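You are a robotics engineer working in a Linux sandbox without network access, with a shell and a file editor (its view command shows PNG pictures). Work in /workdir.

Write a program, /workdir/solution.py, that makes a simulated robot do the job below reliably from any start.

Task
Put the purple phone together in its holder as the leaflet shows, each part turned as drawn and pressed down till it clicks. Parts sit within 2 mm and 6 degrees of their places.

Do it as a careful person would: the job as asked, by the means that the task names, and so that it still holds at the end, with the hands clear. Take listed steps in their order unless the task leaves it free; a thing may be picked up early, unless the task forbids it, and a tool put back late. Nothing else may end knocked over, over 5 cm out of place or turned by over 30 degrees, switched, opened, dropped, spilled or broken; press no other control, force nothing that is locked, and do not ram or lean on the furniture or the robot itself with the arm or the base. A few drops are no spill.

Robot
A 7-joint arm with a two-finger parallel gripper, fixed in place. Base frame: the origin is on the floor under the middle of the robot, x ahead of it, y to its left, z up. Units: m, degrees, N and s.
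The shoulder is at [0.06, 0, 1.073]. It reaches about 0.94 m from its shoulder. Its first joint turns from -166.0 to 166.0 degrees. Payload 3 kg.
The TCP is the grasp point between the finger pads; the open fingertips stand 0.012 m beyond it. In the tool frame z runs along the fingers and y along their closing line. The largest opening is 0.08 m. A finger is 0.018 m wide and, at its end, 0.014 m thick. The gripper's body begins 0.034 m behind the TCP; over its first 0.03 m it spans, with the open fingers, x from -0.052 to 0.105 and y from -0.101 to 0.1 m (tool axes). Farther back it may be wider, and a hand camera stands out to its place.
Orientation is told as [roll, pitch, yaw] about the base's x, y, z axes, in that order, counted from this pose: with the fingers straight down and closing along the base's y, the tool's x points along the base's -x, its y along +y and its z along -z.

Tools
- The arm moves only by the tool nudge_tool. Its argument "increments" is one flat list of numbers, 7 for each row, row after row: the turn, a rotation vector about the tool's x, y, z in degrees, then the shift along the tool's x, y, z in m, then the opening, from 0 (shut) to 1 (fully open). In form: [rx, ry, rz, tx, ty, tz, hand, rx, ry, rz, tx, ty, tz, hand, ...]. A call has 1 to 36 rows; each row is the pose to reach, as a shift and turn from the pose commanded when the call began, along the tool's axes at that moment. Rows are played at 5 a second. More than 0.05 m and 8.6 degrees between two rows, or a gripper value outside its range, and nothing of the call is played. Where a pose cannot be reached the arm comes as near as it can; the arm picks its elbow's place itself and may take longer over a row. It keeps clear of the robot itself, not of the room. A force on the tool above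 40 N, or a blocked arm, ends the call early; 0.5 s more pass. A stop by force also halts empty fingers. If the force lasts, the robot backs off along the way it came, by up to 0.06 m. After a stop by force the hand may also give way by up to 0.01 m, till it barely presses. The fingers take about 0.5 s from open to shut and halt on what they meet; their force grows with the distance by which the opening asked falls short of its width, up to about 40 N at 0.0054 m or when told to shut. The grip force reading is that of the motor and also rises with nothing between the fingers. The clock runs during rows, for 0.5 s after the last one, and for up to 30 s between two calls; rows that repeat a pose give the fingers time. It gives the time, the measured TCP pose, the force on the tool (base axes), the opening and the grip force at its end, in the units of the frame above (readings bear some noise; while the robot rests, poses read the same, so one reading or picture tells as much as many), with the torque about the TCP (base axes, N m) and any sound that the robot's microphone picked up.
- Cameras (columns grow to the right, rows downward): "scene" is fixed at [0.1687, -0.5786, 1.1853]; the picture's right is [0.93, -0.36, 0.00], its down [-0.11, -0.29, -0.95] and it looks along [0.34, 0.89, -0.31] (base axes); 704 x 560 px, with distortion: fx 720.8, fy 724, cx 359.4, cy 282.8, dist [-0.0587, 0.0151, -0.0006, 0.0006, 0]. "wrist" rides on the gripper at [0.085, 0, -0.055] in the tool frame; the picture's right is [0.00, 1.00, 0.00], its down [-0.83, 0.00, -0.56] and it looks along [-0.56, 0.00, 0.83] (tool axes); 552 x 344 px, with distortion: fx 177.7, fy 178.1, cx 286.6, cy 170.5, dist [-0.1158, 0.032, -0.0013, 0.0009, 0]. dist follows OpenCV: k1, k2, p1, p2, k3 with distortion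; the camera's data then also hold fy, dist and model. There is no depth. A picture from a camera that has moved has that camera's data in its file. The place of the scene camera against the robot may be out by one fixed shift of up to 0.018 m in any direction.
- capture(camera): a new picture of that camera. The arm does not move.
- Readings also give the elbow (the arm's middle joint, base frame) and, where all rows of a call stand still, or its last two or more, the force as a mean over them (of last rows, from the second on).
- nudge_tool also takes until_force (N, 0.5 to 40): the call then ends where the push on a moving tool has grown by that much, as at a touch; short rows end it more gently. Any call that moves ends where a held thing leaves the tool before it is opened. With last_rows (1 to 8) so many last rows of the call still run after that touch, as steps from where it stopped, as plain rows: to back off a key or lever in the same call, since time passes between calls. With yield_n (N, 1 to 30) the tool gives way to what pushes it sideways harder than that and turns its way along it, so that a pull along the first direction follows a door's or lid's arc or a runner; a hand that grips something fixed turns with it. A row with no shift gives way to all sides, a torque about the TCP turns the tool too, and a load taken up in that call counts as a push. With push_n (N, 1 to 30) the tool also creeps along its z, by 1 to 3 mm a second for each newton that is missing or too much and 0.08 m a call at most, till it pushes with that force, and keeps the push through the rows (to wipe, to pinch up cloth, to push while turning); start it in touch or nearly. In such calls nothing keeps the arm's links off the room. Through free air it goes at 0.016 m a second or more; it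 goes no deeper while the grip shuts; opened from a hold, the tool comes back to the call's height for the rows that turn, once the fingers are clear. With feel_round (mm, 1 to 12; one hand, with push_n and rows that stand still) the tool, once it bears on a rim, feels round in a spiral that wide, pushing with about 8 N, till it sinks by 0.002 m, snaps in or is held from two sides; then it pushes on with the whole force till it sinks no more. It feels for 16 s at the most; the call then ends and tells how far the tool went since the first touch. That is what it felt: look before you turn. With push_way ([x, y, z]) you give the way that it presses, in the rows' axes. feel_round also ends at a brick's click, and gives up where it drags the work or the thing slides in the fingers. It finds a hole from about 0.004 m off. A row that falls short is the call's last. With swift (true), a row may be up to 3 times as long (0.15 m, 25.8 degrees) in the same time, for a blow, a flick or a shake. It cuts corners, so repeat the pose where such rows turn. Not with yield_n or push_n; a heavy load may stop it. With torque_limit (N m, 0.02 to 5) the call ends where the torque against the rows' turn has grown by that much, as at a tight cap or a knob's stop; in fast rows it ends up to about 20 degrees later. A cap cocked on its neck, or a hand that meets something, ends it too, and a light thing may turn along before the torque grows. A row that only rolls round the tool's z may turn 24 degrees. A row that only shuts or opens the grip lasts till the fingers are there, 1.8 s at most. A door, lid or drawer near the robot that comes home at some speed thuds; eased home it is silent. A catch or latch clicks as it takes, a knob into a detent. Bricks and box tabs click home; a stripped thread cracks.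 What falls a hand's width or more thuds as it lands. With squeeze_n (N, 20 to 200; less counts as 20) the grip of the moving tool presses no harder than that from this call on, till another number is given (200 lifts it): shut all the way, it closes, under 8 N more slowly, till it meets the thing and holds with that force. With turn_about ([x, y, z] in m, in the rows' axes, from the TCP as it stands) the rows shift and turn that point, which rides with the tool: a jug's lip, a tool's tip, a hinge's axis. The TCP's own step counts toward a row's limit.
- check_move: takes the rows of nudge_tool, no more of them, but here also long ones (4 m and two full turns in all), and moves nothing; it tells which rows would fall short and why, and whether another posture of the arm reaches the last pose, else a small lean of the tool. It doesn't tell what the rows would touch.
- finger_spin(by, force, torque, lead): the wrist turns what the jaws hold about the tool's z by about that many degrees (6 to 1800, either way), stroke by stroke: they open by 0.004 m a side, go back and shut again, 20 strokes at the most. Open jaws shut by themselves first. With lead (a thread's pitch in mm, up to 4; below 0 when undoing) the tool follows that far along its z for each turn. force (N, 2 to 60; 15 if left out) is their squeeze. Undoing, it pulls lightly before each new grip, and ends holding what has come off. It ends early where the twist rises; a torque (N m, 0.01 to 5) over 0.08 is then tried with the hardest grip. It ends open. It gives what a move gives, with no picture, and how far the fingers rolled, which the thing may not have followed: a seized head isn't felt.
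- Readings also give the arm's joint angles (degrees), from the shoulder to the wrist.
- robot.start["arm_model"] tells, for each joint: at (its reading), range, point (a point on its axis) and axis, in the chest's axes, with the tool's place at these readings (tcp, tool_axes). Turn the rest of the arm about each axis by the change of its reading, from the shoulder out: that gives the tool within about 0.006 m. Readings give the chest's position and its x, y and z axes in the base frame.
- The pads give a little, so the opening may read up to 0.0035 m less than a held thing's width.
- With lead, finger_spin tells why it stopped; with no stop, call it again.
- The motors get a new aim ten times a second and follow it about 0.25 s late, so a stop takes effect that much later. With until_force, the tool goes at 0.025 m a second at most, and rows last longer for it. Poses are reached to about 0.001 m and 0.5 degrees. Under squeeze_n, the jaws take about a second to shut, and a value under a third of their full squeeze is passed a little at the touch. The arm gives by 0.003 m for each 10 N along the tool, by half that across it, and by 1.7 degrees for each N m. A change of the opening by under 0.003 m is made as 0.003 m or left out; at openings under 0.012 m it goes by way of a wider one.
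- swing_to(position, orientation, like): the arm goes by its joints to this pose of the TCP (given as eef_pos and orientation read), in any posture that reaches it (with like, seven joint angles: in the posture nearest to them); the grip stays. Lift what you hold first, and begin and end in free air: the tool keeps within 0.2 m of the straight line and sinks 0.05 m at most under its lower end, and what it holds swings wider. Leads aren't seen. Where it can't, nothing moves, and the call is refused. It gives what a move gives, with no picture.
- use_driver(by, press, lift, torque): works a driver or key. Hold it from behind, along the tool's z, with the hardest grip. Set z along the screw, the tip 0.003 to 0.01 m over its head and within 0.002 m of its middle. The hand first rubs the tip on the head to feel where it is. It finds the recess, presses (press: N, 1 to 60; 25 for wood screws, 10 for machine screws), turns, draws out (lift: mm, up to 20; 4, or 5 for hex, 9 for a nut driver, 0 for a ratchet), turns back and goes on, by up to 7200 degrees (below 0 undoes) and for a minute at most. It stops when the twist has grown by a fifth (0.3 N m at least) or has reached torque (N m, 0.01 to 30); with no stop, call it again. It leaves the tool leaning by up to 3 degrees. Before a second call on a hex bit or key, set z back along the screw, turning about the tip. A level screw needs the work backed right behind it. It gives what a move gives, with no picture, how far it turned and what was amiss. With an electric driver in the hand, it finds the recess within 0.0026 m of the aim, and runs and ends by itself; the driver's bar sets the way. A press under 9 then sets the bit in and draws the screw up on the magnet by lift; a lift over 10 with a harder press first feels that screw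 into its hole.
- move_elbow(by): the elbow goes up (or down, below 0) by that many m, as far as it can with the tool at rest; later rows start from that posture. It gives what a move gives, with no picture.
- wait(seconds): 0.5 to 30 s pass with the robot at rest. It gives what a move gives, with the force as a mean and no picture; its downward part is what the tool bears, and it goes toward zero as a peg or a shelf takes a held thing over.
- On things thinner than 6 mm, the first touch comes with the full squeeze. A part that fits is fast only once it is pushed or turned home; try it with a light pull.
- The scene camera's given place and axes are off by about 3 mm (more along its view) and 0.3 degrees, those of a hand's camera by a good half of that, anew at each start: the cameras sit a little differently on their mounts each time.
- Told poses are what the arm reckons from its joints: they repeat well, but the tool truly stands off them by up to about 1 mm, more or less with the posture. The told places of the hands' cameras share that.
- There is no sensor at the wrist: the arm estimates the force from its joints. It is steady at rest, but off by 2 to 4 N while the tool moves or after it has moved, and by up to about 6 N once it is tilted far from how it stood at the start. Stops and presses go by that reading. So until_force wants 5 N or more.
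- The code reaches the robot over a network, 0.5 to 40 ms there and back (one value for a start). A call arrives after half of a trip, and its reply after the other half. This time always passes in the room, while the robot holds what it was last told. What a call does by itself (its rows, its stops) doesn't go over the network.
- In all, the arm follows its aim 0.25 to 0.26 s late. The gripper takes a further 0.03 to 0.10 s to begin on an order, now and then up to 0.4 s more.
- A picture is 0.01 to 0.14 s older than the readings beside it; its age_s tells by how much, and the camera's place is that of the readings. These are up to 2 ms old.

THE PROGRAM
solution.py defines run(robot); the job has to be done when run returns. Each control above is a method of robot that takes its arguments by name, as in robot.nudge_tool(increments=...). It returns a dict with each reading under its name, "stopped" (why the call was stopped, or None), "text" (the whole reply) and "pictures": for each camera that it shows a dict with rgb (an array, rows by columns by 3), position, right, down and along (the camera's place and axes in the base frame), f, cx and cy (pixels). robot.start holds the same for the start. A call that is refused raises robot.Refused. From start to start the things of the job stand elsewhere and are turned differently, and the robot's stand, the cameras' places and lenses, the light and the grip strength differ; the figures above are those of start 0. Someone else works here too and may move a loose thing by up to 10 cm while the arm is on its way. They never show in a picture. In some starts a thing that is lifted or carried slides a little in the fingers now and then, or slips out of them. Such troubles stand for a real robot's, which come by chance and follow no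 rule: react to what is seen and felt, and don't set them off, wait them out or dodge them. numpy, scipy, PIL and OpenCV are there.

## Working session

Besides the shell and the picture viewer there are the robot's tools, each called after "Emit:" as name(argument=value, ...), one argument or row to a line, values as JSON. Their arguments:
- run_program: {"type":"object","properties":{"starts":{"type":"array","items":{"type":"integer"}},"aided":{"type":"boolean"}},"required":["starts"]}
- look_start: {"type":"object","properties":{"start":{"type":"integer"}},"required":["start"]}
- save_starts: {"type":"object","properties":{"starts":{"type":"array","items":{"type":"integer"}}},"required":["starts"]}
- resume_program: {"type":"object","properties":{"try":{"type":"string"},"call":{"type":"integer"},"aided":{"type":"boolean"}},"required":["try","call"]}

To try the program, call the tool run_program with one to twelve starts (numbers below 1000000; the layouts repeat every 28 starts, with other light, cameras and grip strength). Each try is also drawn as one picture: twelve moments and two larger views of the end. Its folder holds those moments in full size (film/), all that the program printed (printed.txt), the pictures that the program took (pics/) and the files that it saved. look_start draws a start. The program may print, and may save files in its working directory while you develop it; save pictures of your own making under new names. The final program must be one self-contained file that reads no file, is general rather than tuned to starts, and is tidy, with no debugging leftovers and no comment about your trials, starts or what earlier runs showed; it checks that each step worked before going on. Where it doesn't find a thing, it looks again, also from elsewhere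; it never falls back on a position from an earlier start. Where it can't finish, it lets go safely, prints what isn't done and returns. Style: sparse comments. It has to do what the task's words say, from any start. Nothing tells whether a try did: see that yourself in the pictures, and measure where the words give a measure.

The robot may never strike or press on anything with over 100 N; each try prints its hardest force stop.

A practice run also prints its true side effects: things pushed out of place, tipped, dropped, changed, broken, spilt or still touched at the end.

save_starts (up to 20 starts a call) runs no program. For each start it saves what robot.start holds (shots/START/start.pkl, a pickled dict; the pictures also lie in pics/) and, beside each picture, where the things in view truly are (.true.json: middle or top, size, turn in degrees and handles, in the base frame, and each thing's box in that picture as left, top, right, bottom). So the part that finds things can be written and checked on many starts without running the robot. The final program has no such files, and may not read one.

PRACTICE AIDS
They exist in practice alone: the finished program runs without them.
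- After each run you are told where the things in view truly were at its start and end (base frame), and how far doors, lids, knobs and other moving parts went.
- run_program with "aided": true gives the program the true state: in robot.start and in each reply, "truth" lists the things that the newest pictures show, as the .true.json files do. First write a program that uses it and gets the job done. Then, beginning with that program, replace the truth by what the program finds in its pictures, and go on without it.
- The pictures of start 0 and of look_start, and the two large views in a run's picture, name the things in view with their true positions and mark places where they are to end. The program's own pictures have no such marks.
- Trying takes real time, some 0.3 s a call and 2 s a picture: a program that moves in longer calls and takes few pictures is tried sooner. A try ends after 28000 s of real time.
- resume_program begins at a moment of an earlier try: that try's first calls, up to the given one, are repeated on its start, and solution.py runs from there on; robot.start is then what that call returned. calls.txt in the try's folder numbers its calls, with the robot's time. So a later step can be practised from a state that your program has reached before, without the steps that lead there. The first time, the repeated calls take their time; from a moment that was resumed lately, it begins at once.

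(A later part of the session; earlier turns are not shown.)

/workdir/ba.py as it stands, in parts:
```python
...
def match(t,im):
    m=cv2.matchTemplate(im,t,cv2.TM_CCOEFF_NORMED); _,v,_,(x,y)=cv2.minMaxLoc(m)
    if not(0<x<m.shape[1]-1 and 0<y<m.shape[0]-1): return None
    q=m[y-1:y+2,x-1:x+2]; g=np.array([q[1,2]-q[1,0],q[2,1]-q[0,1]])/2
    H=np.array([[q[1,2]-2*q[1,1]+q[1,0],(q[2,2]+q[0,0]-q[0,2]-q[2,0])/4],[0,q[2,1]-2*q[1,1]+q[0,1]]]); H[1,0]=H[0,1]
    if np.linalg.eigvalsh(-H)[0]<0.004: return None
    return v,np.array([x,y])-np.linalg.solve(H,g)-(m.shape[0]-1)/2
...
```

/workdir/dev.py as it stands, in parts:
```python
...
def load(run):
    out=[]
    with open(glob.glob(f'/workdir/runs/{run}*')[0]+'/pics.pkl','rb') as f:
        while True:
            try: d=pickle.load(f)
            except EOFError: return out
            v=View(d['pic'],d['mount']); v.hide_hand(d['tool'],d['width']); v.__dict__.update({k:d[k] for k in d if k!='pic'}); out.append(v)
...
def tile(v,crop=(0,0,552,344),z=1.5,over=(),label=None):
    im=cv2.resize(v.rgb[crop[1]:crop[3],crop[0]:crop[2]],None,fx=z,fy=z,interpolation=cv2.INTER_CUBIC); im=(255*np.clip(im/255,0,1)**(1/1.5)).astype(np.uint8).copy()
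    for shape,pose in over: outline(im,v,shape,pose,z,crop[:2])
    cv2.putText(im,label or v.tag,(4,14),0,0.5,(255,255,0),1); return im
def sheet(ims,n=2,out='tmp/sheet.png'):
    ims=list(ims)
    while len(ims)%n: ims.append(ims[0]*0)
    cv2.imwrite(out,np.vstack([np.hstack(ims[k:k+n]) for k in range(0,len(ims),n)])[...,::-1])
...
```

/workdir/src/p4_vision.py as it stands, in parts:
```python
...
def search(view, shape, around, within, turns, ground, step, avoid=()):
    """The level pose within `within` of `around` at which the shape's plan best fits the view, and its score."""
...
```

Emit:
run_program(
  starts=[13,0,2,4],
  aided=true,
)

```text
start 13: the program crashed; ended at 516 s after 448 calls; force stops 0; side effects: none; picture: runs/018_start13/film.png
truly, at the start (base frame, m): phone chassis middle [0.519, 0.583, 0.755], turned -96.0 degrees; logic board middle [0.612, 0.574, 0.753], turned -96.0 degrees; port board middle [0.669, 0.198, 0.753], turned -91.0 degrees; selfie camera middle [0.668, 0.144, 0.753], turned -91.0 degrees; ear speaker middle [0.667, 0.09, 0.753], turned -91.0 degrees; headphone module middle [0.666, 0.036, 0.753], turned -91.0 degrees; speaker block middle [0.619, 0.199, 0.754], turned -91.0 degrees; coin motor middle [0.618, 0.145, 0.753], turned -91.0 degrees; wide camera middle [0.617, 0.091, 0.753], turned -91.0 degrees; zoom camera middle [0.616, 0.037, 0.753], turned -91.0 degrees; square shield middle [0.567, 0.2, 0.752], turned -91.0 degrees; long shield middle [0.566, 0.146, 0.752], turned -91.0 degrees; micro sim middle [0.565, 0.092, 0.751], turned -91.0 degrees; memory card middle [0.564, 0.038, 0.751], turned -91.0 degrees; link board middle [0.515, 0.201, 0.752], turned -91.0 degrees;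 pouch battery middle [0.73, 0.17, 0.753], turned -91.0 degrees
truly, at the end (base frame, m): phone chassis middle [0.675, 0.36, 0.758], turned -90.0 degrees; logic board middle [0.675, 0.364, 0.758], turned -90.0 degrees; port board middle [0.661, 0.303, 0.758], turned -90.0 degrees; selfie camera middle [0.659, 0.422, 0.758], turned -90.0 degrees; ear speaker middle [0.675, 0.422, 0.758], turned -90.0 degrees; headphone module middle [0.691, 0.422, 0.758], turned -90.0 degrees; speaker block middle [0.684, 0.302, 0.759], turned -92.0 degrees; coin motor middle [0.699, 0.303, 0.758], turned -88.0 degrees; wide camera middle [0.656, 0.403, 0.76], turned -90.0 degrees; zoom camera middle [0.672, 0.403, 0.76], turned -89.0 degrees; square shield middle [0.692, 0.403, 0.759], turned -89.0 degrees; long shield middle [0.654, 0.375, 0.759], turned -90.0 degrees; micro sim middle [0.654, 0.349, 0.76], turned -90.0 degrees; memory card middle [0.654, 0.33, 0.76], turned -90.0 degrees; link board middle [0.654, 0.318, 0.76], turned 90.0 degrees; pouch battery middle [0.73, 0.17, 0.753], turned -91.0 degrees
hield
 249   search [ 0.5  2.   0.  -0. ] 0.73
 250   refine [ 0.56  1.84  0.03 -0.2 ] 0.73 [566.2  146.23 751.42 -90.97] (array([566., 146., 752.]), -91.0, 0)
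 251    settle 2 [-0.07 -0.3   0.52  0.3   0.1   0.43] [-1.14 -1.51 -1.42]
 251   gripped 12 10.8 19.4 [ 0.06 -0.4   0.63 -0.3   0.1   0.43] pitch 0.0 448.72 [-25.5, 38.8, 36.1, 126.7, -49.4, 29.2, -39.1]
 254   held 10.8 [ 0.64  0.04  0.21 -0.  ] 0.25 truth (array([0.41, 0.06, 2.09]), np.float64(0.07231950942227172), 9)
 255    settle 1 [ 0.04 -0.05  0.1   0.2   0.1   0.16] [-0.61 -0.62  0.73]
 255   release 10.8 [ 0.06  0.1   2.63 -0.16]
 256   placed [ 0.01  0.74  0.   -0.36] 0.57 truth (array([-0.34,  0.95,  0.62]), np.float64(-0.09001344581926674), 0)
 259    >> None snap [] [2.0, 58.8, 37.9, 86.8, -43.7, 49.7, -34.6]
 259   press True 6.5 [(7.5, 3), (7.2, 7), (5.9, 10)] [-1.65 -0.87  9.73] [0.25 0.05]
 260 link board
 261   search [ 1.  2.  0. -0.] 0.92
 262   refine [ 1.04  2.05 -0.4  -0.05] 0.92 [515.14 200.44 750.99 -90.83] (array([515., 201., 752.]), -91.0, 0)
 264    settle 6 [ 0.03 -0.49 -0.51  0.1  -0.1   0.17] [-1.24 -1.08 -1.77]
 265   gripped 15 1.8 21.0 [-0.55 -0.17 -0.42 -0.   -0.2   0.17] pitch 0.0 419.04 [-2.8, 30.3, 21.7, 134.5, -32.5, 19.9, 48.1]
 267   held 1.8 [ 0.   -0.23 -0.03 -0.  ] 0.59 truth (array([-0.07, -0.22,  9.52]), np.float64(38.22528108947425), 90)
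 271    settle 6 [ 0.01 -0.22  0.08 -0.1  -0.3   0.31] [-0.76 -0.33 -0.83]
 271   release 1.8 [ 0.22  0.05  2.82 -0.32]
 273   placed [-0.12 -3.48 -0.    0.41] 0.32 truth (array([-6.84, -0.13,  0.72]), np.float64(179.90998655418073), 164)
 279   press False 6.2 [(8.0, 4), (7.6, 8), (6.9, 13), (6.6, 16), (6.2, 19), (5.8, 23), (5.3, 27), (5.2, 31)] [-7.94 -3.73 29.33] [-0.35  0.84]
 281   failed [-0.46 -3.17 -0.01  1.08] 0.33 truth (array([-6.84, -0.13,  0.72]), np.float64(179.90998655418073), 167)
Traceback (most recent call last):
  File "solution.py", line 756, in run
    def run(robot): _run(Spy(robot))
                    ~~~~^^^^^^^^^^^^
  File "solution.py", line 723, in run
    Job(robot).run()
    ~~~~~~~~~~~~~~^^
  File "solution.py", line 718, in run
    self.install(part)
    ~~~~~~~~~~~~^^^^^^
  File "solution.py", line 705, in install
    raise Trouble(part.name)
<run_path>.Trouble: link board

start 0: the program crashed; ended at 453 s after 389 calls; force stops 1, the hardest at 40 N; side effects: none; picture: runs/018_start0/film.png
truly, at the start (base frame, m): phone chassis middle [0.483, 0.607, 0.755], turned -93.0 degrees; logic board middle [0.577, 0.601, 0.753], turned -93.0 degrees; port board middle [0.617, 0.217, 0.753], turned -85.0 degrees; selfie camera middle [0.622, 0.163, 0.753], turned -85.0 degrees; ear speaker middle [0.626, 0.109, 0.753], turned -85.0 degrees; headphone module middle [0.63, 0.055, 0.753], turned -85.0 degrees; speaker block middle [0.567, 0.212, 0.754], turned -85.0 degrees; coin motor middle [0.572, 0.159, 0.753], turned -85.0 degrees; wide camera middle [0.576, 0.105, 0.753], turned -85.0 degrees; zoom camera middle [0.581, 0.051, 0.753], turned -85.0 degrees; square shield middle [0.515, 0.208, 0.752],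 turned -85.0 degrees; long shield middle [0.52, 0.154, 0.752], turned -85.0 degrees; micro sim middle [0.524, 0.101, 0.751], turned -85.0 degrees; memory card middle [0.529, 0.047, 0.751], turned -85.0 degrees; link board middle [0.464, 0.204, 0.752], turned -85.0 degrees; pouch battery middle [0.681, 0.195, 0.753], turned -85.0 degrees
truly, at the end (base frame, m): phone chassis middle [0.625, 0.36, 0.758], turned -90.0 degrees; logic board middle [0.625, 0.364, 0.758], turned -90.0 degrees; port board middle [0.61, 0.302, 0.758], turned -90.0 degrees; selfie camera middle [0.609, 0.421, 0.758], turned -90.0 degrees; ear speaker middle [0.625, 0.421, 0.758], turned -90.0 degrees; headphone module middle [0.641, 0.421, 0.758], turned -90.0 degrees; speaker block middle [0.633, 0.302, 0.759], turned -89.0 degrees; coin motor middle [0.649, 0.302, 0.758], turned -96.0 degrees; wide camera middle [0.606, 0.403, 0.76], turned -90.0 degrees; zoom camera middle [0.622, 0.403, 0.76], turned -89.0 degrees; square shield middle [0.642, 0.403, 0.759], turned -90.0 degrees; long shield middle [0.52, 0.154, 0.753], turned -85.0 degrees; micro sim middle [0.524, 0.101, 0.752], turned -85.0 degrees; link board middle [0.464, 0.204, 0.752], turned -85.0 degrees; pouch battery middle [0.681, 0.195, 0.753], turned -85.0 degrees; charging coil middle [0.69, 0.087, 0.752], turned -85.0 degrees

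 222    settle 1 [0.16 0.24 0.74 0.1  0.   0.13] [-0.69 -0.19 -0.03]
 223   gripped 12 11.2 17.3 [0.21 0.16 0.64 0.   0.1  0.13] pitch 0.0 447.71 [0.6, 30.6, 9.2, 130.1, -13.9, 20.2, 16.4]
 225   held 11.1 [-0.47  0.29  0.03 -0.  ] 0.25 truth (array([0.81, 0.25, 4.07]), np.float64(0.7722738524595911), 4)
 228    settle 6 [-0.01 -0.15  0.1   0.2   0.3  -0.08] [-0.01  0.84  1.14]
 228   release 11.1 [ 0.19 -0.06  2.43  0.08]
 229   placed [ 0.4  -0.31 -0.   -0.05] 0.57 truth (array([1.43, 0.04, 1.5 ]), np.float64(0.8545165575798137), 0)
 232    >> None snap [] [26.3, 47.4, 11.3, 94.9, -13.2, 38.8, 44.3]
 232   press True 8.4 [(9.0, 2), (8.8, 6), (8.6, 9), (7.7, 10)] [-2.47  0.25 10.65] [ 0.06 -0.03]
 233 memory card
 234   search [ 1.   0.5  0.  -0. ] 0.95
 235   refine [ 1.13  0.44  0.87 -0.08] 0.85 [528.73  47.28 751.87 -85.34] (array([529.,  47., 751.]), -85.0, 0)
 238    settle 6 [ 0.3  -0.33 -0.23 -0.2   0.2  -0.04] [-0.96  0.49  0.38]
 238   gripped 11 10.0 18.3 [-0.24 -0.3  -0.64  0.2   0.2  -0.04] pitch 0.0 397.77 [-23.4, 28.8, 23.5, 138.2, -37.6, 18.9, -61.2]
 239    >> stopped in row 2: the held thing left the tool; the commanded pose is now the measured one None [] [-24.8, 27.2, 25.3, 138.9, -36.0, 19.8, -62.4]
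 240   held 0.0 [ 0.08 -0.07 -0.01  0.  ] 0.03 truth (array([283.74, -81.78, -34.46]), np.float64(3.0441538374587935), 0)
 242    settle 7 [-0.07 -0.03 -0.07 -0.2  -0.1   0.09] [-2.21  0.42  0.9 ]
 242   release 0.0 [-0.09 -0.01  2.67 -0.09]
 243   placed [-0.41 -0.29  0.   -0.31] 0.03 truth (array([283.22, -82.86, -20.3 ]), np.float64(2.8545165575798137), 0)
 251   press False 6.4 [(6.2, -2), (6.0, 3), (5.9, 7), (5.8, 13), (5.7, 17), (5.5, 23), (5.5, 27), (5.4, 32)] [-6.14 -1.79 34.11] [0.01 0.14]
 252   failed [ 0.24 -0.01 -0.    0.07] 0.04 truth (array([283.22, -82.86, -20.3 ]), np.float64(2.8545165575798137), 0)
Traceback (most recent call last):
  File "solution.py", line 756, in run
    def run(robot): _run(Spy(robot))
                    ~~~~^^^^^^^^^^^^
  File "solution.py", line 723, in run
    Job(robot).run()
    ~~~~~~~~~~~~~~^^
  File "solution.py", line 718, in run
    self.install(part)
    ~~~~~~~~~~~~^^^^^^
  File "solution.py", line 705, in install
    raise Trouble(part.name)
<run_path>.Trouble: memory card

start 2: the program ran to its end; ended at 635 s after 568 calls; force stops 1, the hardest at 40 N; side effects: none; picture: runs/018_start2/film.png
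truly, at the start (base frame, m): phone chassis middle [0.065, 0.657, 0.755], turned -36.0 degrees; logic board middle [0.12, 0.733, 0.753], turned -36.0 degrees; port board middle [0.42, 0.49, 0.753], turned -40.0 degrees; selfie camera middle [0.461, 0.456, 0.753], turned -40.0 degrees; ear speaker middle [0.503, 0.422, 0.753], turned -40.0 degrees; headphone module middle [0.545, 0.387, 0.753], turned -40.0 degrees; speaker block middle [0.388, 0.452, 0.754], turned -40.0 degrees; coin motor middle [0.43, 0.417, 0.753], turned -40.0 degrees; wide camera middle [0.471, 0.383, 0.753], turned -40.0 degrees; zoom camera middle [0.513, 0.349, 0.753], turned -40.0 degrees; square shield middle [0.355, 0.412, 0.752], turned -40.0 degrees; long shield middle [0.397, 0.377, 0.752], turned -40.0 degrees; micro sim middle [0.438, 0.343, 0.751], turned -40.0 degrees; memory card middle [0.48, 0.309, 0.751], turned -40.0 degrees; link board middle [0.322, 0.372, 0.752], turned -40.0 degrees; pouch battery middle [0.48, 0.521, 0.753], turned -40.0 degrees
truly, at the end (base frame, m): phone chassis middle [0.293, 0.59, 0.758], turned -45.0 degrees; back shell middle [0.293, 0.59, 0.761], turned -46.0 degrees; camera bezel middle [0.256, 0.613, 0.764], turned -45.0 degrees; large parts rest middle [0.119, 0.731, 0.748], turned -36.0 degrees; small parts rest middle [0.453, 0.403, 0.748], turned -40.0 degrees; phone leaflet middle [0.446, 0.847, 0.873], turned -53.0 degrees
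 -0.08  1.13  0.06]
 286   placed [-1.49  0.04 -0.02  0.8 ] 0.15 truth None
 289    >> None snap [] [39.2, 54.0, 38.6, 96.7, -44.8, 45.7, -36.2]
 289   press True 8 [(9.0, 3), (8.8, 7), (7.4, 9)] [-2.27  2.56 10.38] [ 0.1 -0.1]
 289 charging coil
 290   search [-0.7  0.   0.   0. ] 0.9
 291   refine [-0.87  0.11  0.72  0.12] 0.72 [563.54 452.93 753.12 -39.6 ] None
 292    settle 2 [ 0.23 -0.28 -0.18  0.1  -0.   -0.3 ] [-1.73  1.83  0.68]
 292   gripped 37.6 37.1 18.0 [-0.23 -0.3  -0.18 -0.1  -0.   -0.3 ] pitch 0.0 598.05 [10.9, 56.4, 36.2, 92.1, -43.0, 46.2, -74.9]
 295   held 37.1 [-0.07 -0.35 -0.18  0.  ] 0.49 truth None
 299    settle 4 [-0.13  0.19  0.3  -0.1   0.    0.11] [0.41 2.06 1.26]
 299   release 37.1 [-0.13 -0.21  1.42 -0.11]
 300   placed [-0.28  0.06  0.15  0.23] 0.36 truth None
 304    >> None snap [] [31.1, 51.4, 38.9, 102.4, -45.7, 42.9, -40.6]
 304   press True 7.9 [(8.7, 1), (8.4, 5), (7.8, 9), (6.9, 14)] [-0.21  1.37 15.69] [ 0.31 -0.43]
 305 back shell
 307   search [-1.29  1.29  0.   -0.  ] 0.73
 308   refine [-1.09  1.43  0.11  0.04] 0.27 [176.43 810.61 752.51 -35.99] None
 309    settle 1 [-0.01  0.3  -0.03  0.16  0.1  -0.08] [-2.61  0.81  0.16]
 310   gripped 66 65.7 17.8 [-0.08  0.21  0.07 -0.18 -0.   -0.01] pitch -24.0 694.01 [49.3, 82.1, 51.2, 55.7, -35.7, 50.3, -62.0]
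 312   held 65.7 [-0.82  0.2   0.38  0.  ] 0.12 truth None
 317    settle 5 [-0.2  -0.25 -0.58 -0.32  0.3   0.18] [-1.56 -0.76  3.54]
 317   release 65.7 [ 0.11  0.2   1.81 -0.04]
 320   placed [ 1.23  0.67 -0.09 -0.55] 0.15 truth None
 326    >> None snap [] [30.2, 51.6, 40.8, 103.5, -48.4, 43.5, -37.6]
 326   press True 9.5 [(9.9, 3), (9.8, 5), (9.6, 11), (9.5, 15), (9.4, 19), (9.4, 24), (8.6, 27)] [-1.   -2.34 27.59] [ 0.61 -0.16]
 327 camera bezel
 329   search [ 0. -0.  0. -0.] 0.84
 330   refine [ 0.07  0.26 -0.43  0.06] 0.74 [405.21 303.6  751.97  50.35] None
 331    settle 1 [-0.07 -0.07 -0.03  0.2  -0.   -0.15] [-2.76  1.79  0.8 ]
 331   gripped 17 16.1 17.5 [-0.11 -0.07 -0.03 -0.    0.2  -0.15] pitch 0.0 384.96 [-5.4, 33.3, 38.0, 138.3, -55.7, 24.1, -59.5]
 334   held 16.1 [-0.41  0.53 -0.88 -0.  ] 0.88 truth None
 346    settle 10 [-0.28 -0.16 -0.07 -0.1   0.1  -0.14] [ 1.38  6.17 -0.09]
 346   release 16.1 [0.14 0.26 1.47 0.14]
 348   placed [-0.45  0.87 -0.08  0.17] 0.84 truth None
 353    >> None snap [] [47.2, 45.8, 26.6, 102.9, -31.4, 38.6, 47.0]
 353   press True 11.6 [(12.6, 1), (12.4, 6), (12.3, 10), (11.1, 15)] [-2.27 -1.44 14.61] [0.57 0.51]

start 4: the program crashed; ended at 265 s after 220 calls; force stops 0; side effects: none; picture: runs/018_start4/film.png
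truly, at the start (base frame, m): phone chassis middle [-0.002, 0.665, 0.755], turned -37.0 degrees; logic board middle [0.054, 0.74, 0.753], turned -37.0 degrees; port board middle [0.342, 0.496, 0.753], turned -57.0 degrees; selfie camera middle [0.371, 0.451, 0.753], turned -57.0 degrees; ear speaker middle [0.4, 0.406, 0.753], turned -57.0 degrees; headphone module middle [0.43, 0.36, 0.753], turned -57.0 degrees; speaker block middle [0.3, 0.469, 0.754], turned -57.0 degrees; coin motor middle [0.329, 0.424, 0.753], turned -57.0 degrees; wide camera middle [0.358, 0.378, 0.753], turned -57.0 degrees; zoom camera middle [0.388, 0.333, 0.753], turned -57.0 degrees; square shield middle [0.256, 0.441, 0.752], turned -57.0 degrees; long shield middle [0.285, 0.395, 0.752], turned -57.0 degrees; micro sim middle [0.315, 0.35, 0.751], turned -57.0 degrees; memory card middle [0.344, 0.305, 0.751], turned -57.0 degrees; link board middle [0.212, 0.412, 0.752], turned -57.0 degrees; pouch battery middle [0.408, 0.507, 0.753], turned -57.0 degrees
truly, at the end (base frame, m): phone chassis middle [0.223, 0.591, 0.758], turned -45.0 degrees; logic board middle [0.22, 0.593, 0.758], turned -45.0 degrees; selfie camera middle [0.158, 0.64, 0.75], turned 95.0 degrees; ear speaker middle [0.179, 0.634, 0.758], turned -46.0 degrees; headphone module middle [0.191, 0.645, 0.758], turned -45.0 degrees; long shield middle [0.285, 0.395, 0.752], turned -57.0 degrees; micro sim middle [0.315, 0.35, 0.751], turned -57.0 degrees; memory card middle [0.344, 0.305, 0.751], turned -57.0 degrees; link board middle [0.212, 0.412, 0.752], turned -57.0 degrees; pouch battery middle [0.408, 0.507, 0.753], turned -57.0 degrees; charging coil middle [0.467, 0.417, 0.752], turned -57.0 degrees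; antenna cover middle [0.242, 0.367, 0.754], turned 33.0 degrees; back shell middle [0.111, 0.817, 0.754], turned -37.0 degrees; camera bezel middle [0.271, 0.322, 0.752], turned 33.0 degrees; large parts rest middle [0.053, 0.739, 0.748], turned -37.0 degrees; port cover middle [-0.011, 0.909, 0.754], turned 45.0 degrees
37    settle 1 [-0.12  0.22  0.46 -0.    0.2   0.1 ] [-0.8 -0.2  0.2]
 137   gripped 8 6.8 33.7 [ 0.22 -0.07  0.36  0.2  -0.    0.1 ] pitch 0.0 453.95 [29.4, 32.4, 17.7, 128.1, -24.8, 22.8, 34.7]
 139   held 6.8 [-0.35  1.29  0.46  0.  ] 0.81 truth (array([-0.3 , -0.08,  2.44]), np.float64(-0.20342456366978467), 0)
 142    settle 5 [-0.09  0.12  0.52 -0.2   0.3   0.32] [-1.24  0.38  0.04]
 142   release 6.8 [-0.16  0.02  1.78 -0.32]
 144   placed [ 0.15  0.57  0.01 -0.2 ] 0.42 truth (array([0.8 , 0.56, 0.52]), np.float64(-0.024094301255424), 0)
 146    >> None snap [] [57.4, 45.6, 23.0, 102.7, -27.7, 37.2, 51.6]
 146   press True 6.5 [(7.4, -1), (7.2, 3), (6.1, 6)] [-1.12 -1.99  8.21] [0.14 0.05]
 146 selfie camera
 147   search [ 0.  -0.5  0.   0. ] 0.89
 148   refine [ 0.2  -0.48  0.33  0.43] 0.8 [370.9  451.35 752.42 -56.82] (array([371., 451., 753.]), -57.0, 0)
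 149    settle 2 [ 0.03  0.31 -0.18 -0.3  -0.2  -0.12] [-1.78 -0.69 -1.44]
 149   gripped 9 8.0 26.2 [ 0.38 -0.02 -0.08 -0.2  -0.3  -0.12] pitch 0.0 470.1 [35.1, 34.1, 17.8, 124.8, -24.4, 24.1, 39.2]
 151    >> stopped in row 9: the held thing left the tool; the commanded pose is now the measured one None [] [57.3, 42.2, 23.6, 106.4, -26.7, 36.6, 52.1]
 151   held 0.0 [ 0.  0.  0. -0.] 0.0 truth (array([-18.32,   6.09, -23.09]), np.float64(187.1164888153802), 81)
 152    settle 4 [ 0.1  -0.02  0.22 -0.   -0.1  -0.36] [-2.25 -0.74 -0.91]
 152   release 0.0 [ 0.02 -0.07  2.43  0.36]
 153   placed [-0.41  0.42  0.    0.44] 0.21 truth (array([-19.  ,   5.26,  -8.48]), np.float64(139.97590569874458), 90)
 159   press False 6.7 [(6.9, -1), (5.2, -1), (5.0, 4), (4.2, 7), (4.0, 11), (3.9, 16), (3.8, 21), (3.7, 24), (3.5, 30)] [-1.24 -3.94 31.3 ] [-0.11  0.26]
 160   failed [-0.32  0.61  0.    1.07] 0.35 truth (array([-19.  ,   5.26,  -8.48]), np.float64(139.97590569874458), 90)
Traceback (most recent call last):
  File "solution.py", line 756, in run
    def run(robot): _run(Spy(robot))
                    ~~~~^^^^^^^^^^^^
  File "solution.py", line 723, in run
    Job(robot).run()
    ~~~~~~~~~~~~~~^^
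  File "solution.py", line 718, in run
    self.install(part)
    ~~~~~~~~~~~~^^^^^^
  File "solution.py", line 705, in install
    raise Trouble(part.name)
<run_path>.Trouble: selfie camera
```

```bash
cd /workdir && cat > summ.py <<'EOF'
import sys,re,glob
for d in sorted(glob.glob(f'runs/{sys.argv[1]}_*')):
    print('==',d); row=''
    for l in open(d+'/printed.txt'):
        l=l.rstrip(); b=l[5:]
        if re.match(r'[a-z]',b) and not re.search(r'\[',b): print(row); row=b[:9].ljust(10)
        elif 'calibrated' in b or b.startswith('phone'): print(b)
        elif 'refine' in b: m=re.findall(r'\[([^\]]*)\]',b); row+=' z%5.2f'%float(m[0].split()[2])
        elif 'gripped' in b: t=b.split(); m=re.findall(r'\[([^\]]*)\]',b); row+=' dw%5.1f f%4.0f ez%5.2f'%(float(t[2])-float(t[1]),float(t[3]),float(m[0].split()[2]))
        elif b.startswith('  held'): m=re.search(r'truth \(array\(\[(.*?)\]\), np.float64\((.*?)\), (\d+)',b); row+=(' held [%s] %4.0f t%-3s'%(m.group(1).replace(' ','').ljust(17),float(m.group(2)),m.group(3)) if m else '')
        elif 'release' in b: row+=' rel '+re.findall(r'\[[^\]]*\]',b)[0]
        elif b.startswith('  press'): t=re.findall(r'\(([-\d.]+), (-?\d+)\)',b); row+=f' {b.split()[1]} {t[-1][1]}N'
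        elif '>>' in b and 'snap' not in b: row+='\n      '+b[:110]+'\n          '
    print(row)
EOF
python3 summ.py 018
```

```text
== runs/018_start0
calibrated [624.65 360.66 753.8  -89.94] [-2.    1.66  0.    0.    0.    0.15 -0.42  0.96 -3.63  0.02  0.29 -0.09] 0.59

phone [0.18 0.42 0.05 0.08] 0.61
chassis    z-0.06 dw -0.5 f  20 ez 0.44 held [0.85,-0.14,3.66  ]   -0 t0   rel [-0.18  0.08  1.54  0.04] False 36N
port boar  z 0.30 dw -0.8 f  19 ez 0.10 held [0.46,0.5,2.5     ]    1 t0   rel [ 0.27 -0.57  3.5  -0.03] True 11N
phone [-0.21 -0.21 -0.55  0.16] 0.3
logic boa  z 0.07 dw -0.9 f  19 ez 0.09 held [1.19,0.53,1.47   ]    0 t0   rel [0.57 0.39 3.71 0.11] True 16N
headphone  z 0.37 dw -1.0 f  24 ez 0.17 held [0.1,0.01,2.63    ]    1 t3   rel [ 0.02 -0.09  1.77 -0.1 ] True 11N
ear speak  z-0.20 dw -1.0 f  21 ez-0.00 held [0.33,0.01,3.5    ]   -0 t1   rel [-0.27  0.06  1.7  -0.1 ] True 11N
selfie ca  z 0.30 dw -1.1 f  25 ez 0.30 held [0.41,1.2,2.51    ]   -0 t2   rel [-0.16  0.1   2.8   0.08] True 14N
coin moto  z 0.50 dw -1.3 f  31 ez-0.19 held [0.72,1.04,2.1    ]   -5 t2   rel [-0.16  0.06  1.3   0.1 ] True 2N
speaker b  z 0.71 dw -0.9 f  19 ez-0.00 held [1.,0.04,3.09     ]    1 t1   rel [-0.01  0.05  2.01 -0.01] True 23N
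square sh  z 0.36 dw -1.2 f  19 ez-0.04 held [1.08,0.42,2.23   ]   -0 t9   rel [-0.23  0.05  1.46  0.14] True 10N
zoom came  z 0.18 dw -1.1 f  26 ez 0.08 held [0.48,0.42,2.72   ]    0 t1   rel [0.03 0.15 1.98 0.14] True 11N
wide came  z 0.14 dw -0.8 f  17 ez 0.64 held [0.81,0.25,4.07   ]    1 t4   rel [ 0.19 -0.06  2.43  0.08] True 10N
memory ca  z 0.87 dw -1.0 f  18 ez-0.64
         >> stopped in row 2: the held thing left the tool; the commanded pose is now the measured one None [] [-24.
           held [283.74,-81.78,-34.46]    3 t0   rel [-0.09 -0.01  2.67 -0.09] False 32N
back (mos 
e "<froze 
e "<froze 
e "soluti 
ef run(ro 
e "soluti 
ob(robot) 
e "soluti 
elf.insta 
e "soluti 
aise Trou 
path>.Tro 
== runs/018_start13
calibrated [674.91 359.88 754.18 -89.99] [-1.25 -1.97  0.    0.    0.    0.04 -0.94 -1.41 -0.21  0.35  0.29  0.02] 0.55

phone [0.18 0.15 0.16 0.08] 0.5
chassis    z-0.12 dw -0.5 f  20 ez 0.16 held [-0.03,-0.49,3.93 ]    0 t0   rel [-0.1   0.05  1.18 -0.09] False 32N
port boar  z-0.29 dw -1.1 f  20 ez 0.30 held [0.26,-0.34,2.81  ]    1 t5   rel [-0.01 -0.1   3.81  0.06] True 12N
phone [-0.36 -0.04 -0.6   0.08] 0.26
logic boa  z-0.01 dw -0.9 f  19 ez-0.46 held [-0.19,-0.5,2.16  ]   -0 t0   rel [-0.04  0.14  3.18 -0.04] True 16N
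headphone  z 0.18 dw -1.0 f  21 ez-0.13 held [-0.44,0.47,2.43  ]    0 t1   rel [ 0.29 -0.03  1.98  0.1 ] True 9N
ear speak  z 0.04 dw -1.0 f  22 ez 0.03 held [-0.34,0.04,3.27  ]    0 t0   rel [-0.02  0.02  1.64 -0.1 ] True 8N
selfie ca  z-0.03 dw -0.9 f  21 ez-0.25 held [0.09,-0.26,2.95  ]   -0 t0   rel [ 0.07 -0.41  2.27  0.02] True 9N
coin moto  z 0.38 dw -1.2 f  33 ez-0.23 held [0.21,-0.14,3.84  ]   -0 t27  rel [-0.1  -0.05  1.67  0.03] True 6N
speaker b  z-0.82 dw -1.0 f  20 ez 0.26 held [0.25,-0.53,3.54  ]   -1 t1   rel [ 0.05  0.08  2.98 -0.25] True 8N
square sh  z-0.38 dw -1.2 f  20 ez-0.39 held [-0.07,-0.24,2.4  ]    0 t8   rel [0.04 0.14 1.02 0.03] True 9N
zoom came  z-0.42 dw -1.0 f  21 ez 0.16 held [0.01,0.14,3.23   ]   -0 t2   rel [0.17 0.23 2.38 0.2 ] True 6N
wide came  z-0.25 dw -0.9 f  18 ez 0.32 held [0.44,-0.94,3.67  ]   -0 t3   rel [-0.27  0.02  2.54 -0.08] True 11N
memory ca  z-0.29 dw -1.6 f  22 ez 0.09 held [-0.14,0.33,2.2   ]    0 t17  rel [ 0.11 -0.01  3.71  0.26] True -1N
micro sim  z-0.21 dw -1.3 f  18 ez 0.37 held [-0.11,0.3,0.83   ]    0 t7   rel [-0.1  -0.07  3.59 -0.03] True 4N
long shie  z 0.03 dw -1.2 f  19 ez 0.63 held [0.41,0.06,2.09   ]    0 t9   rel [ 0.06  0.1   2.63 -0.16] True 10N
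link boar  z-0.40 dw-13.2 f  21 ez-0.42 held [-0.07,-0.22,9.52 ]   38 t90  rel [ 0.22  0.05  2.82 -0.32] False 31N
back (mos 
e "<froze 
e "<froze 
e "soluti 
ef run(ro 
e "soluti 
ob(robot) 
e "soluti 
elf.insta 
e "soluti 
aise Trou 
path>.Tro 
== runs/018_start2
calibrated [293.55 591.11 755.2  -45.05] [-3.97  2.71  0.    0.    0.   -0.19  2.02  1.94 -0.14 -0.21  0.12  0.09] 0.61

phone [ 0.28 -0.27  0.32  0.06] 0.6
chassis    z-0.11 dw -0.5 f  18 ez-0.01 held [0.9,-0.45,2.81   ]    0 t0   rel [0.24 0.55 1.49 0.15] False 32N
port boar  z 0.17 dw -0.7 f  17 ez 0.08 held [0.38,-0.24,0.82  ]   -0 t0   rel [-0.13 -0.23  3.68  0.07] True 11N
phone [-0.68  0.4  -0.42  0.05] 0.28
logic boa  z 0.13 dw -0.9 f  20 ez-0.07 held [0.32,-0.2,1.48   ]    1 t2   rel [ 0.09  0.09  3.12 -0.17] True 18N
headphone  z 0.08 dw -0.9 f  18 ez 0.08 held [0.61,-0.68,1.63  ]   -0 t1   rel [-0.16  0.12  2.68  0.27] True 12N
ear speak  z 0.41 dw -0.9 f  20 ez-0.29 held [0.09,-1.01,0.88  ]   -0 t1   rel [-0.09 -0.31  1.81 -0.04] True 7N
selfie ca  z 0.36 dw -0.9 f  18 ez 0.36 held [0.66,-0.7,1.34   ]   -1 t0   rel [-0.14 -0.16  3.06  0.06] True 16N
coin moto  z 0.41 dw -1.5 f  23 ez-0.49 held [0.18,-1.33,-0.12 ]   -0 t0   rel [0.14 0.15 1.41 0.07] True 0N
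speaker b  z-0.04 dw -0.9 f  19 ez-0.04 held [0.65,-1.05,1.95  ]    0 t1   rel [ 0.15 -0.22  2.45 -0.08] True 9N
square sh  z-0.07 dw -1.1 f  18 ez-0.08 held [0.04,-0.45,0.48  ]   -0 t7   rel [ 0.22  0.08  1.22 -0.03] True 12N
zoom came  z-0.08 dw -0.9 f  17 ez 0.52 held [1.32,-0.56,0.98  ]   -0 t1   rel [ 0.02 -0.05  2.02  0.05] True 11N
wide came  z-0.10 dw -0.9 f  20 ez-0.31 held [-0.13,-0.15,1.49 ]   -0 t2   rel [-0.   -0.18  1.78 -0.22] True 8N
memory ca  z-0.06 dw -1.0 f  17 ez 0.44 held [1.05,-0.99,-0.65 ]    0 t0   rel [-0.17 -0.2   3.74 -0.19] True 0N
micro sim  z 0.02 dw -1.3 f  16 ez-0.08 held [0.9,-0.99,-0.72  ]    0 t7   rel [ 0.1  -0.06  3.12  0.08] True 4N
long shie  z-0.04 dw -1.0 f  18 ez 0.06 held [0.66,-1.02,-0.17 ]   -0 t0   rel [ 0.13  0.08  2.15 -0.09] True 8N
link boar  z 0.07 dw -1.1 f  17 ez-0.52 held [-0.12,-0.65,2.24 ]    0 t8   rel [-0.07 -0.06  2.6  -0.02] True 10N
pouch bat  z 0.19 dw -0.5 f  18 ez-0.21 held [0.41,-0.52,1.21  ]   -0 t1   rel [ 0.04 -0.05  3.09  0.11] True 20N
antenna c  z 0.03 dw -0.6 f  18 ez 0.03 rel [ 0.12 -0.08  1.13  0.06] True 9N
charging   z 0.72 dw -0.5 f  18 ez-0.18 rel [-0.13 -0.21  1.42 -0.11] True 14N
back shel  z 0.11 dw -0.3 f  18 ez 0.07 rel [ 0.11  0.2   1.81 -0.04] True 27N
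camera be  z-0.43 dw -0.9 f  18 ez-0.03 rel [0.14 0.26 1.47 0.14] True 15N
== runs/018_start4
calibrated [222.49 590.91 754.88 -45.02] [ 0.3   1.02  0.    0.    0.    0.08 -0.86  0.97  0.75 -0.11  0.05 -0.09] 0.58

phone [ 0.18 -0.12  0.4   0.04] 0.61
chassis    z 0.41 dw -0.4 f  18 ez 0.19 held [0.89,-0.58,3.11  ]    0 t0   rel [ 0.    0.1   1.21 -0.21] False 34N
port boar  z 0.43 dw -1.1 f  17 ez 0.63 held [-0.46,-0.12,1.68 ]   -0 t6   rel [ 0.03  0.05  4.01 -0.35] True 9N
phone [-0.12  0.02 -0.49  0.11] 0.31
logic boa  z 0.49 dw -0.8 f  17 ez 0.07 held [0.24,-0.3,1.83   ]    0 t2   rel [ 0.13  0.91  2.99 -0.18] True 11N
headphone  z 0.34 dw -0.8 f  23 ez 0.32 held [0.28,-0.32,1.88  ]    1 t5   rel [-0.09 -0.22  2.44 -0.18] True 9N
ear speak  z-0.22 dw -1.2 f  34 ez 0.36 held [-0.3,-0.08,2.44  ]   -0 t0   rel [-0.16  0.02  1.78 -0.32] True 6N
selfie ca  z 0.33 dw -1.0 f  26 ez-0.08
         >> stopped in row 9: the held thing left the tool; the commanded pose is now the measured one None [] [57.3
           held [-18.32,6.09,-23.09]  187 t81  rel [ 0.02 -0.07  2.43  0.36] False 30N
back (mos 
e "<froze 
e "<froze 
e "soluti 
ef run(ro 
e "soluti 
ob(robot) 
e "soluti 
elf.insta 
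e "soluti 
aise Trou 
path>.Tro 
```

```bash
cd /workdir && grep -h -B1 -A1 "stopped" runs/018_start2/printed.txt runs/018_start0/printed.txt | cut -c1-260; grep -h "touch" runs/018_start*/printed.txt | cut -c1-80; python3 - <<'EOF'
from dev import *
ims=[]
for s,tags in((0,['memory card pre','memory card failed']),(4,['selfie camera held','selfie camera failed over']),(13,['link board held','link board failed over'])):
    V=load(f'018_start{s}'); ims+=[tile(v,(110,20,440,280),2.5) for v in V if v.tag in tags]
sheet(ims,2)
EOF
```

```text
 170   placed [-0.15  0.53  0.02 -0.22] 0.53 truth (array([ 0.91, -0.02,  1.2 ]), np.float64(-0.010760536328461967), 0)
 174    >> stopped in row 3: the force on the tool passed its limit at 40 N (the readings are from after the stop); the commanded pose is now the measured one snap [] [25.8, 48.7, 38.5, 106.9, -45.3, 40.9, -44.3]
 174   press True 7.6 [(8.0, 0), (7.0, 4), (6.8, 9)] [-2.1   2.55 10.35] [0.65 1.16]
--
 188   placed [-0.35  0.18  0.    0.37] 0.53 truth (array([0.6 , 0.49, 2.6 ]), np.float64(0.8545165575798137), 0)
 191    >> stopped in row 3: the force on the tool passed its limit at 40 N (the readings are from after the stop); the commanded pose is now the measured one snap [] [2.4, 47.1, 26.9, 101.6, -31.9, 39.0, -42.8]
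 191   press True 7.6 [(8.3, -1), (7.0, 4), (7.0, 23)] [-8.66 -2.79 24.69] [-0.6   0.12]
--
 238   gripped 11 10.0 18.3 [-0.24 -0.3  -0.64  0.2   0.2  -0.04] pitch 0.0 397.77 [-23.4, 28.8, 23.5, 138.2, -37.6, 18.9, -61.2]
 239    >> stopped in row 2: the held thing left the tool; the commanded pose is now the measured one None [] [-24.8, 27.2, 25.3, 138.9, -36.0, 19.8, -62.4]
 240   held 0.0 [ 0.08 -0.07 -0.01  0.  ] 0.03 truth (array([283.74, -81.78, -34.46]), np.float64(3.0441538374587935), 0)
   5   touch 759.2 [-1.11  0.99 -0.44]
   5   touch 756.8 [-1.84  1.99  0.06]
   6   touch 756.0 [-1.29  1.09  0.74]
   6   touch 754.1 [-1.68  0.06  0.37]
   7   touch 753.8 [-2.35  0.12  1.11]
   8   touch 753.8 [-3.3  -0.46  4.06]
   8   touch 753.8 [-4.97 -1.54  8.13]
   4   touch 758.38 [-1.08 -0.48 -0.13]
   5   touch 757.08 [-1.43 -0.46 -0.92]
   5   touch 755.68 [-1.22 -0.87 -0.77]
   5   touch 754.28 [-1.06 -0.13 -0.51]
   6   touch 754.18 [-2.64 -1.03  3.19]
   5   touch 758.98 [-0.31  1.79  1.41]
   5   touch 757.68 [-0.46  2.92  2.46]
   5   touch 755.28 [-1.08  2.78  0.52]
   6   touch 755.18 [-1.52  2.24  2.63]
   7   touch 755.2 [-1.94  1.22  5.47]
   5   touch 758.58 [-1.88 -1.18  0.49]
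   6   touch 757.1 [ 0.4  -0.04  0.74]
   6   touch 755.4 [-0.45 -0.14  2.01]
   7   touch 754.88 [ 0.26 -0.17  4.35]
```

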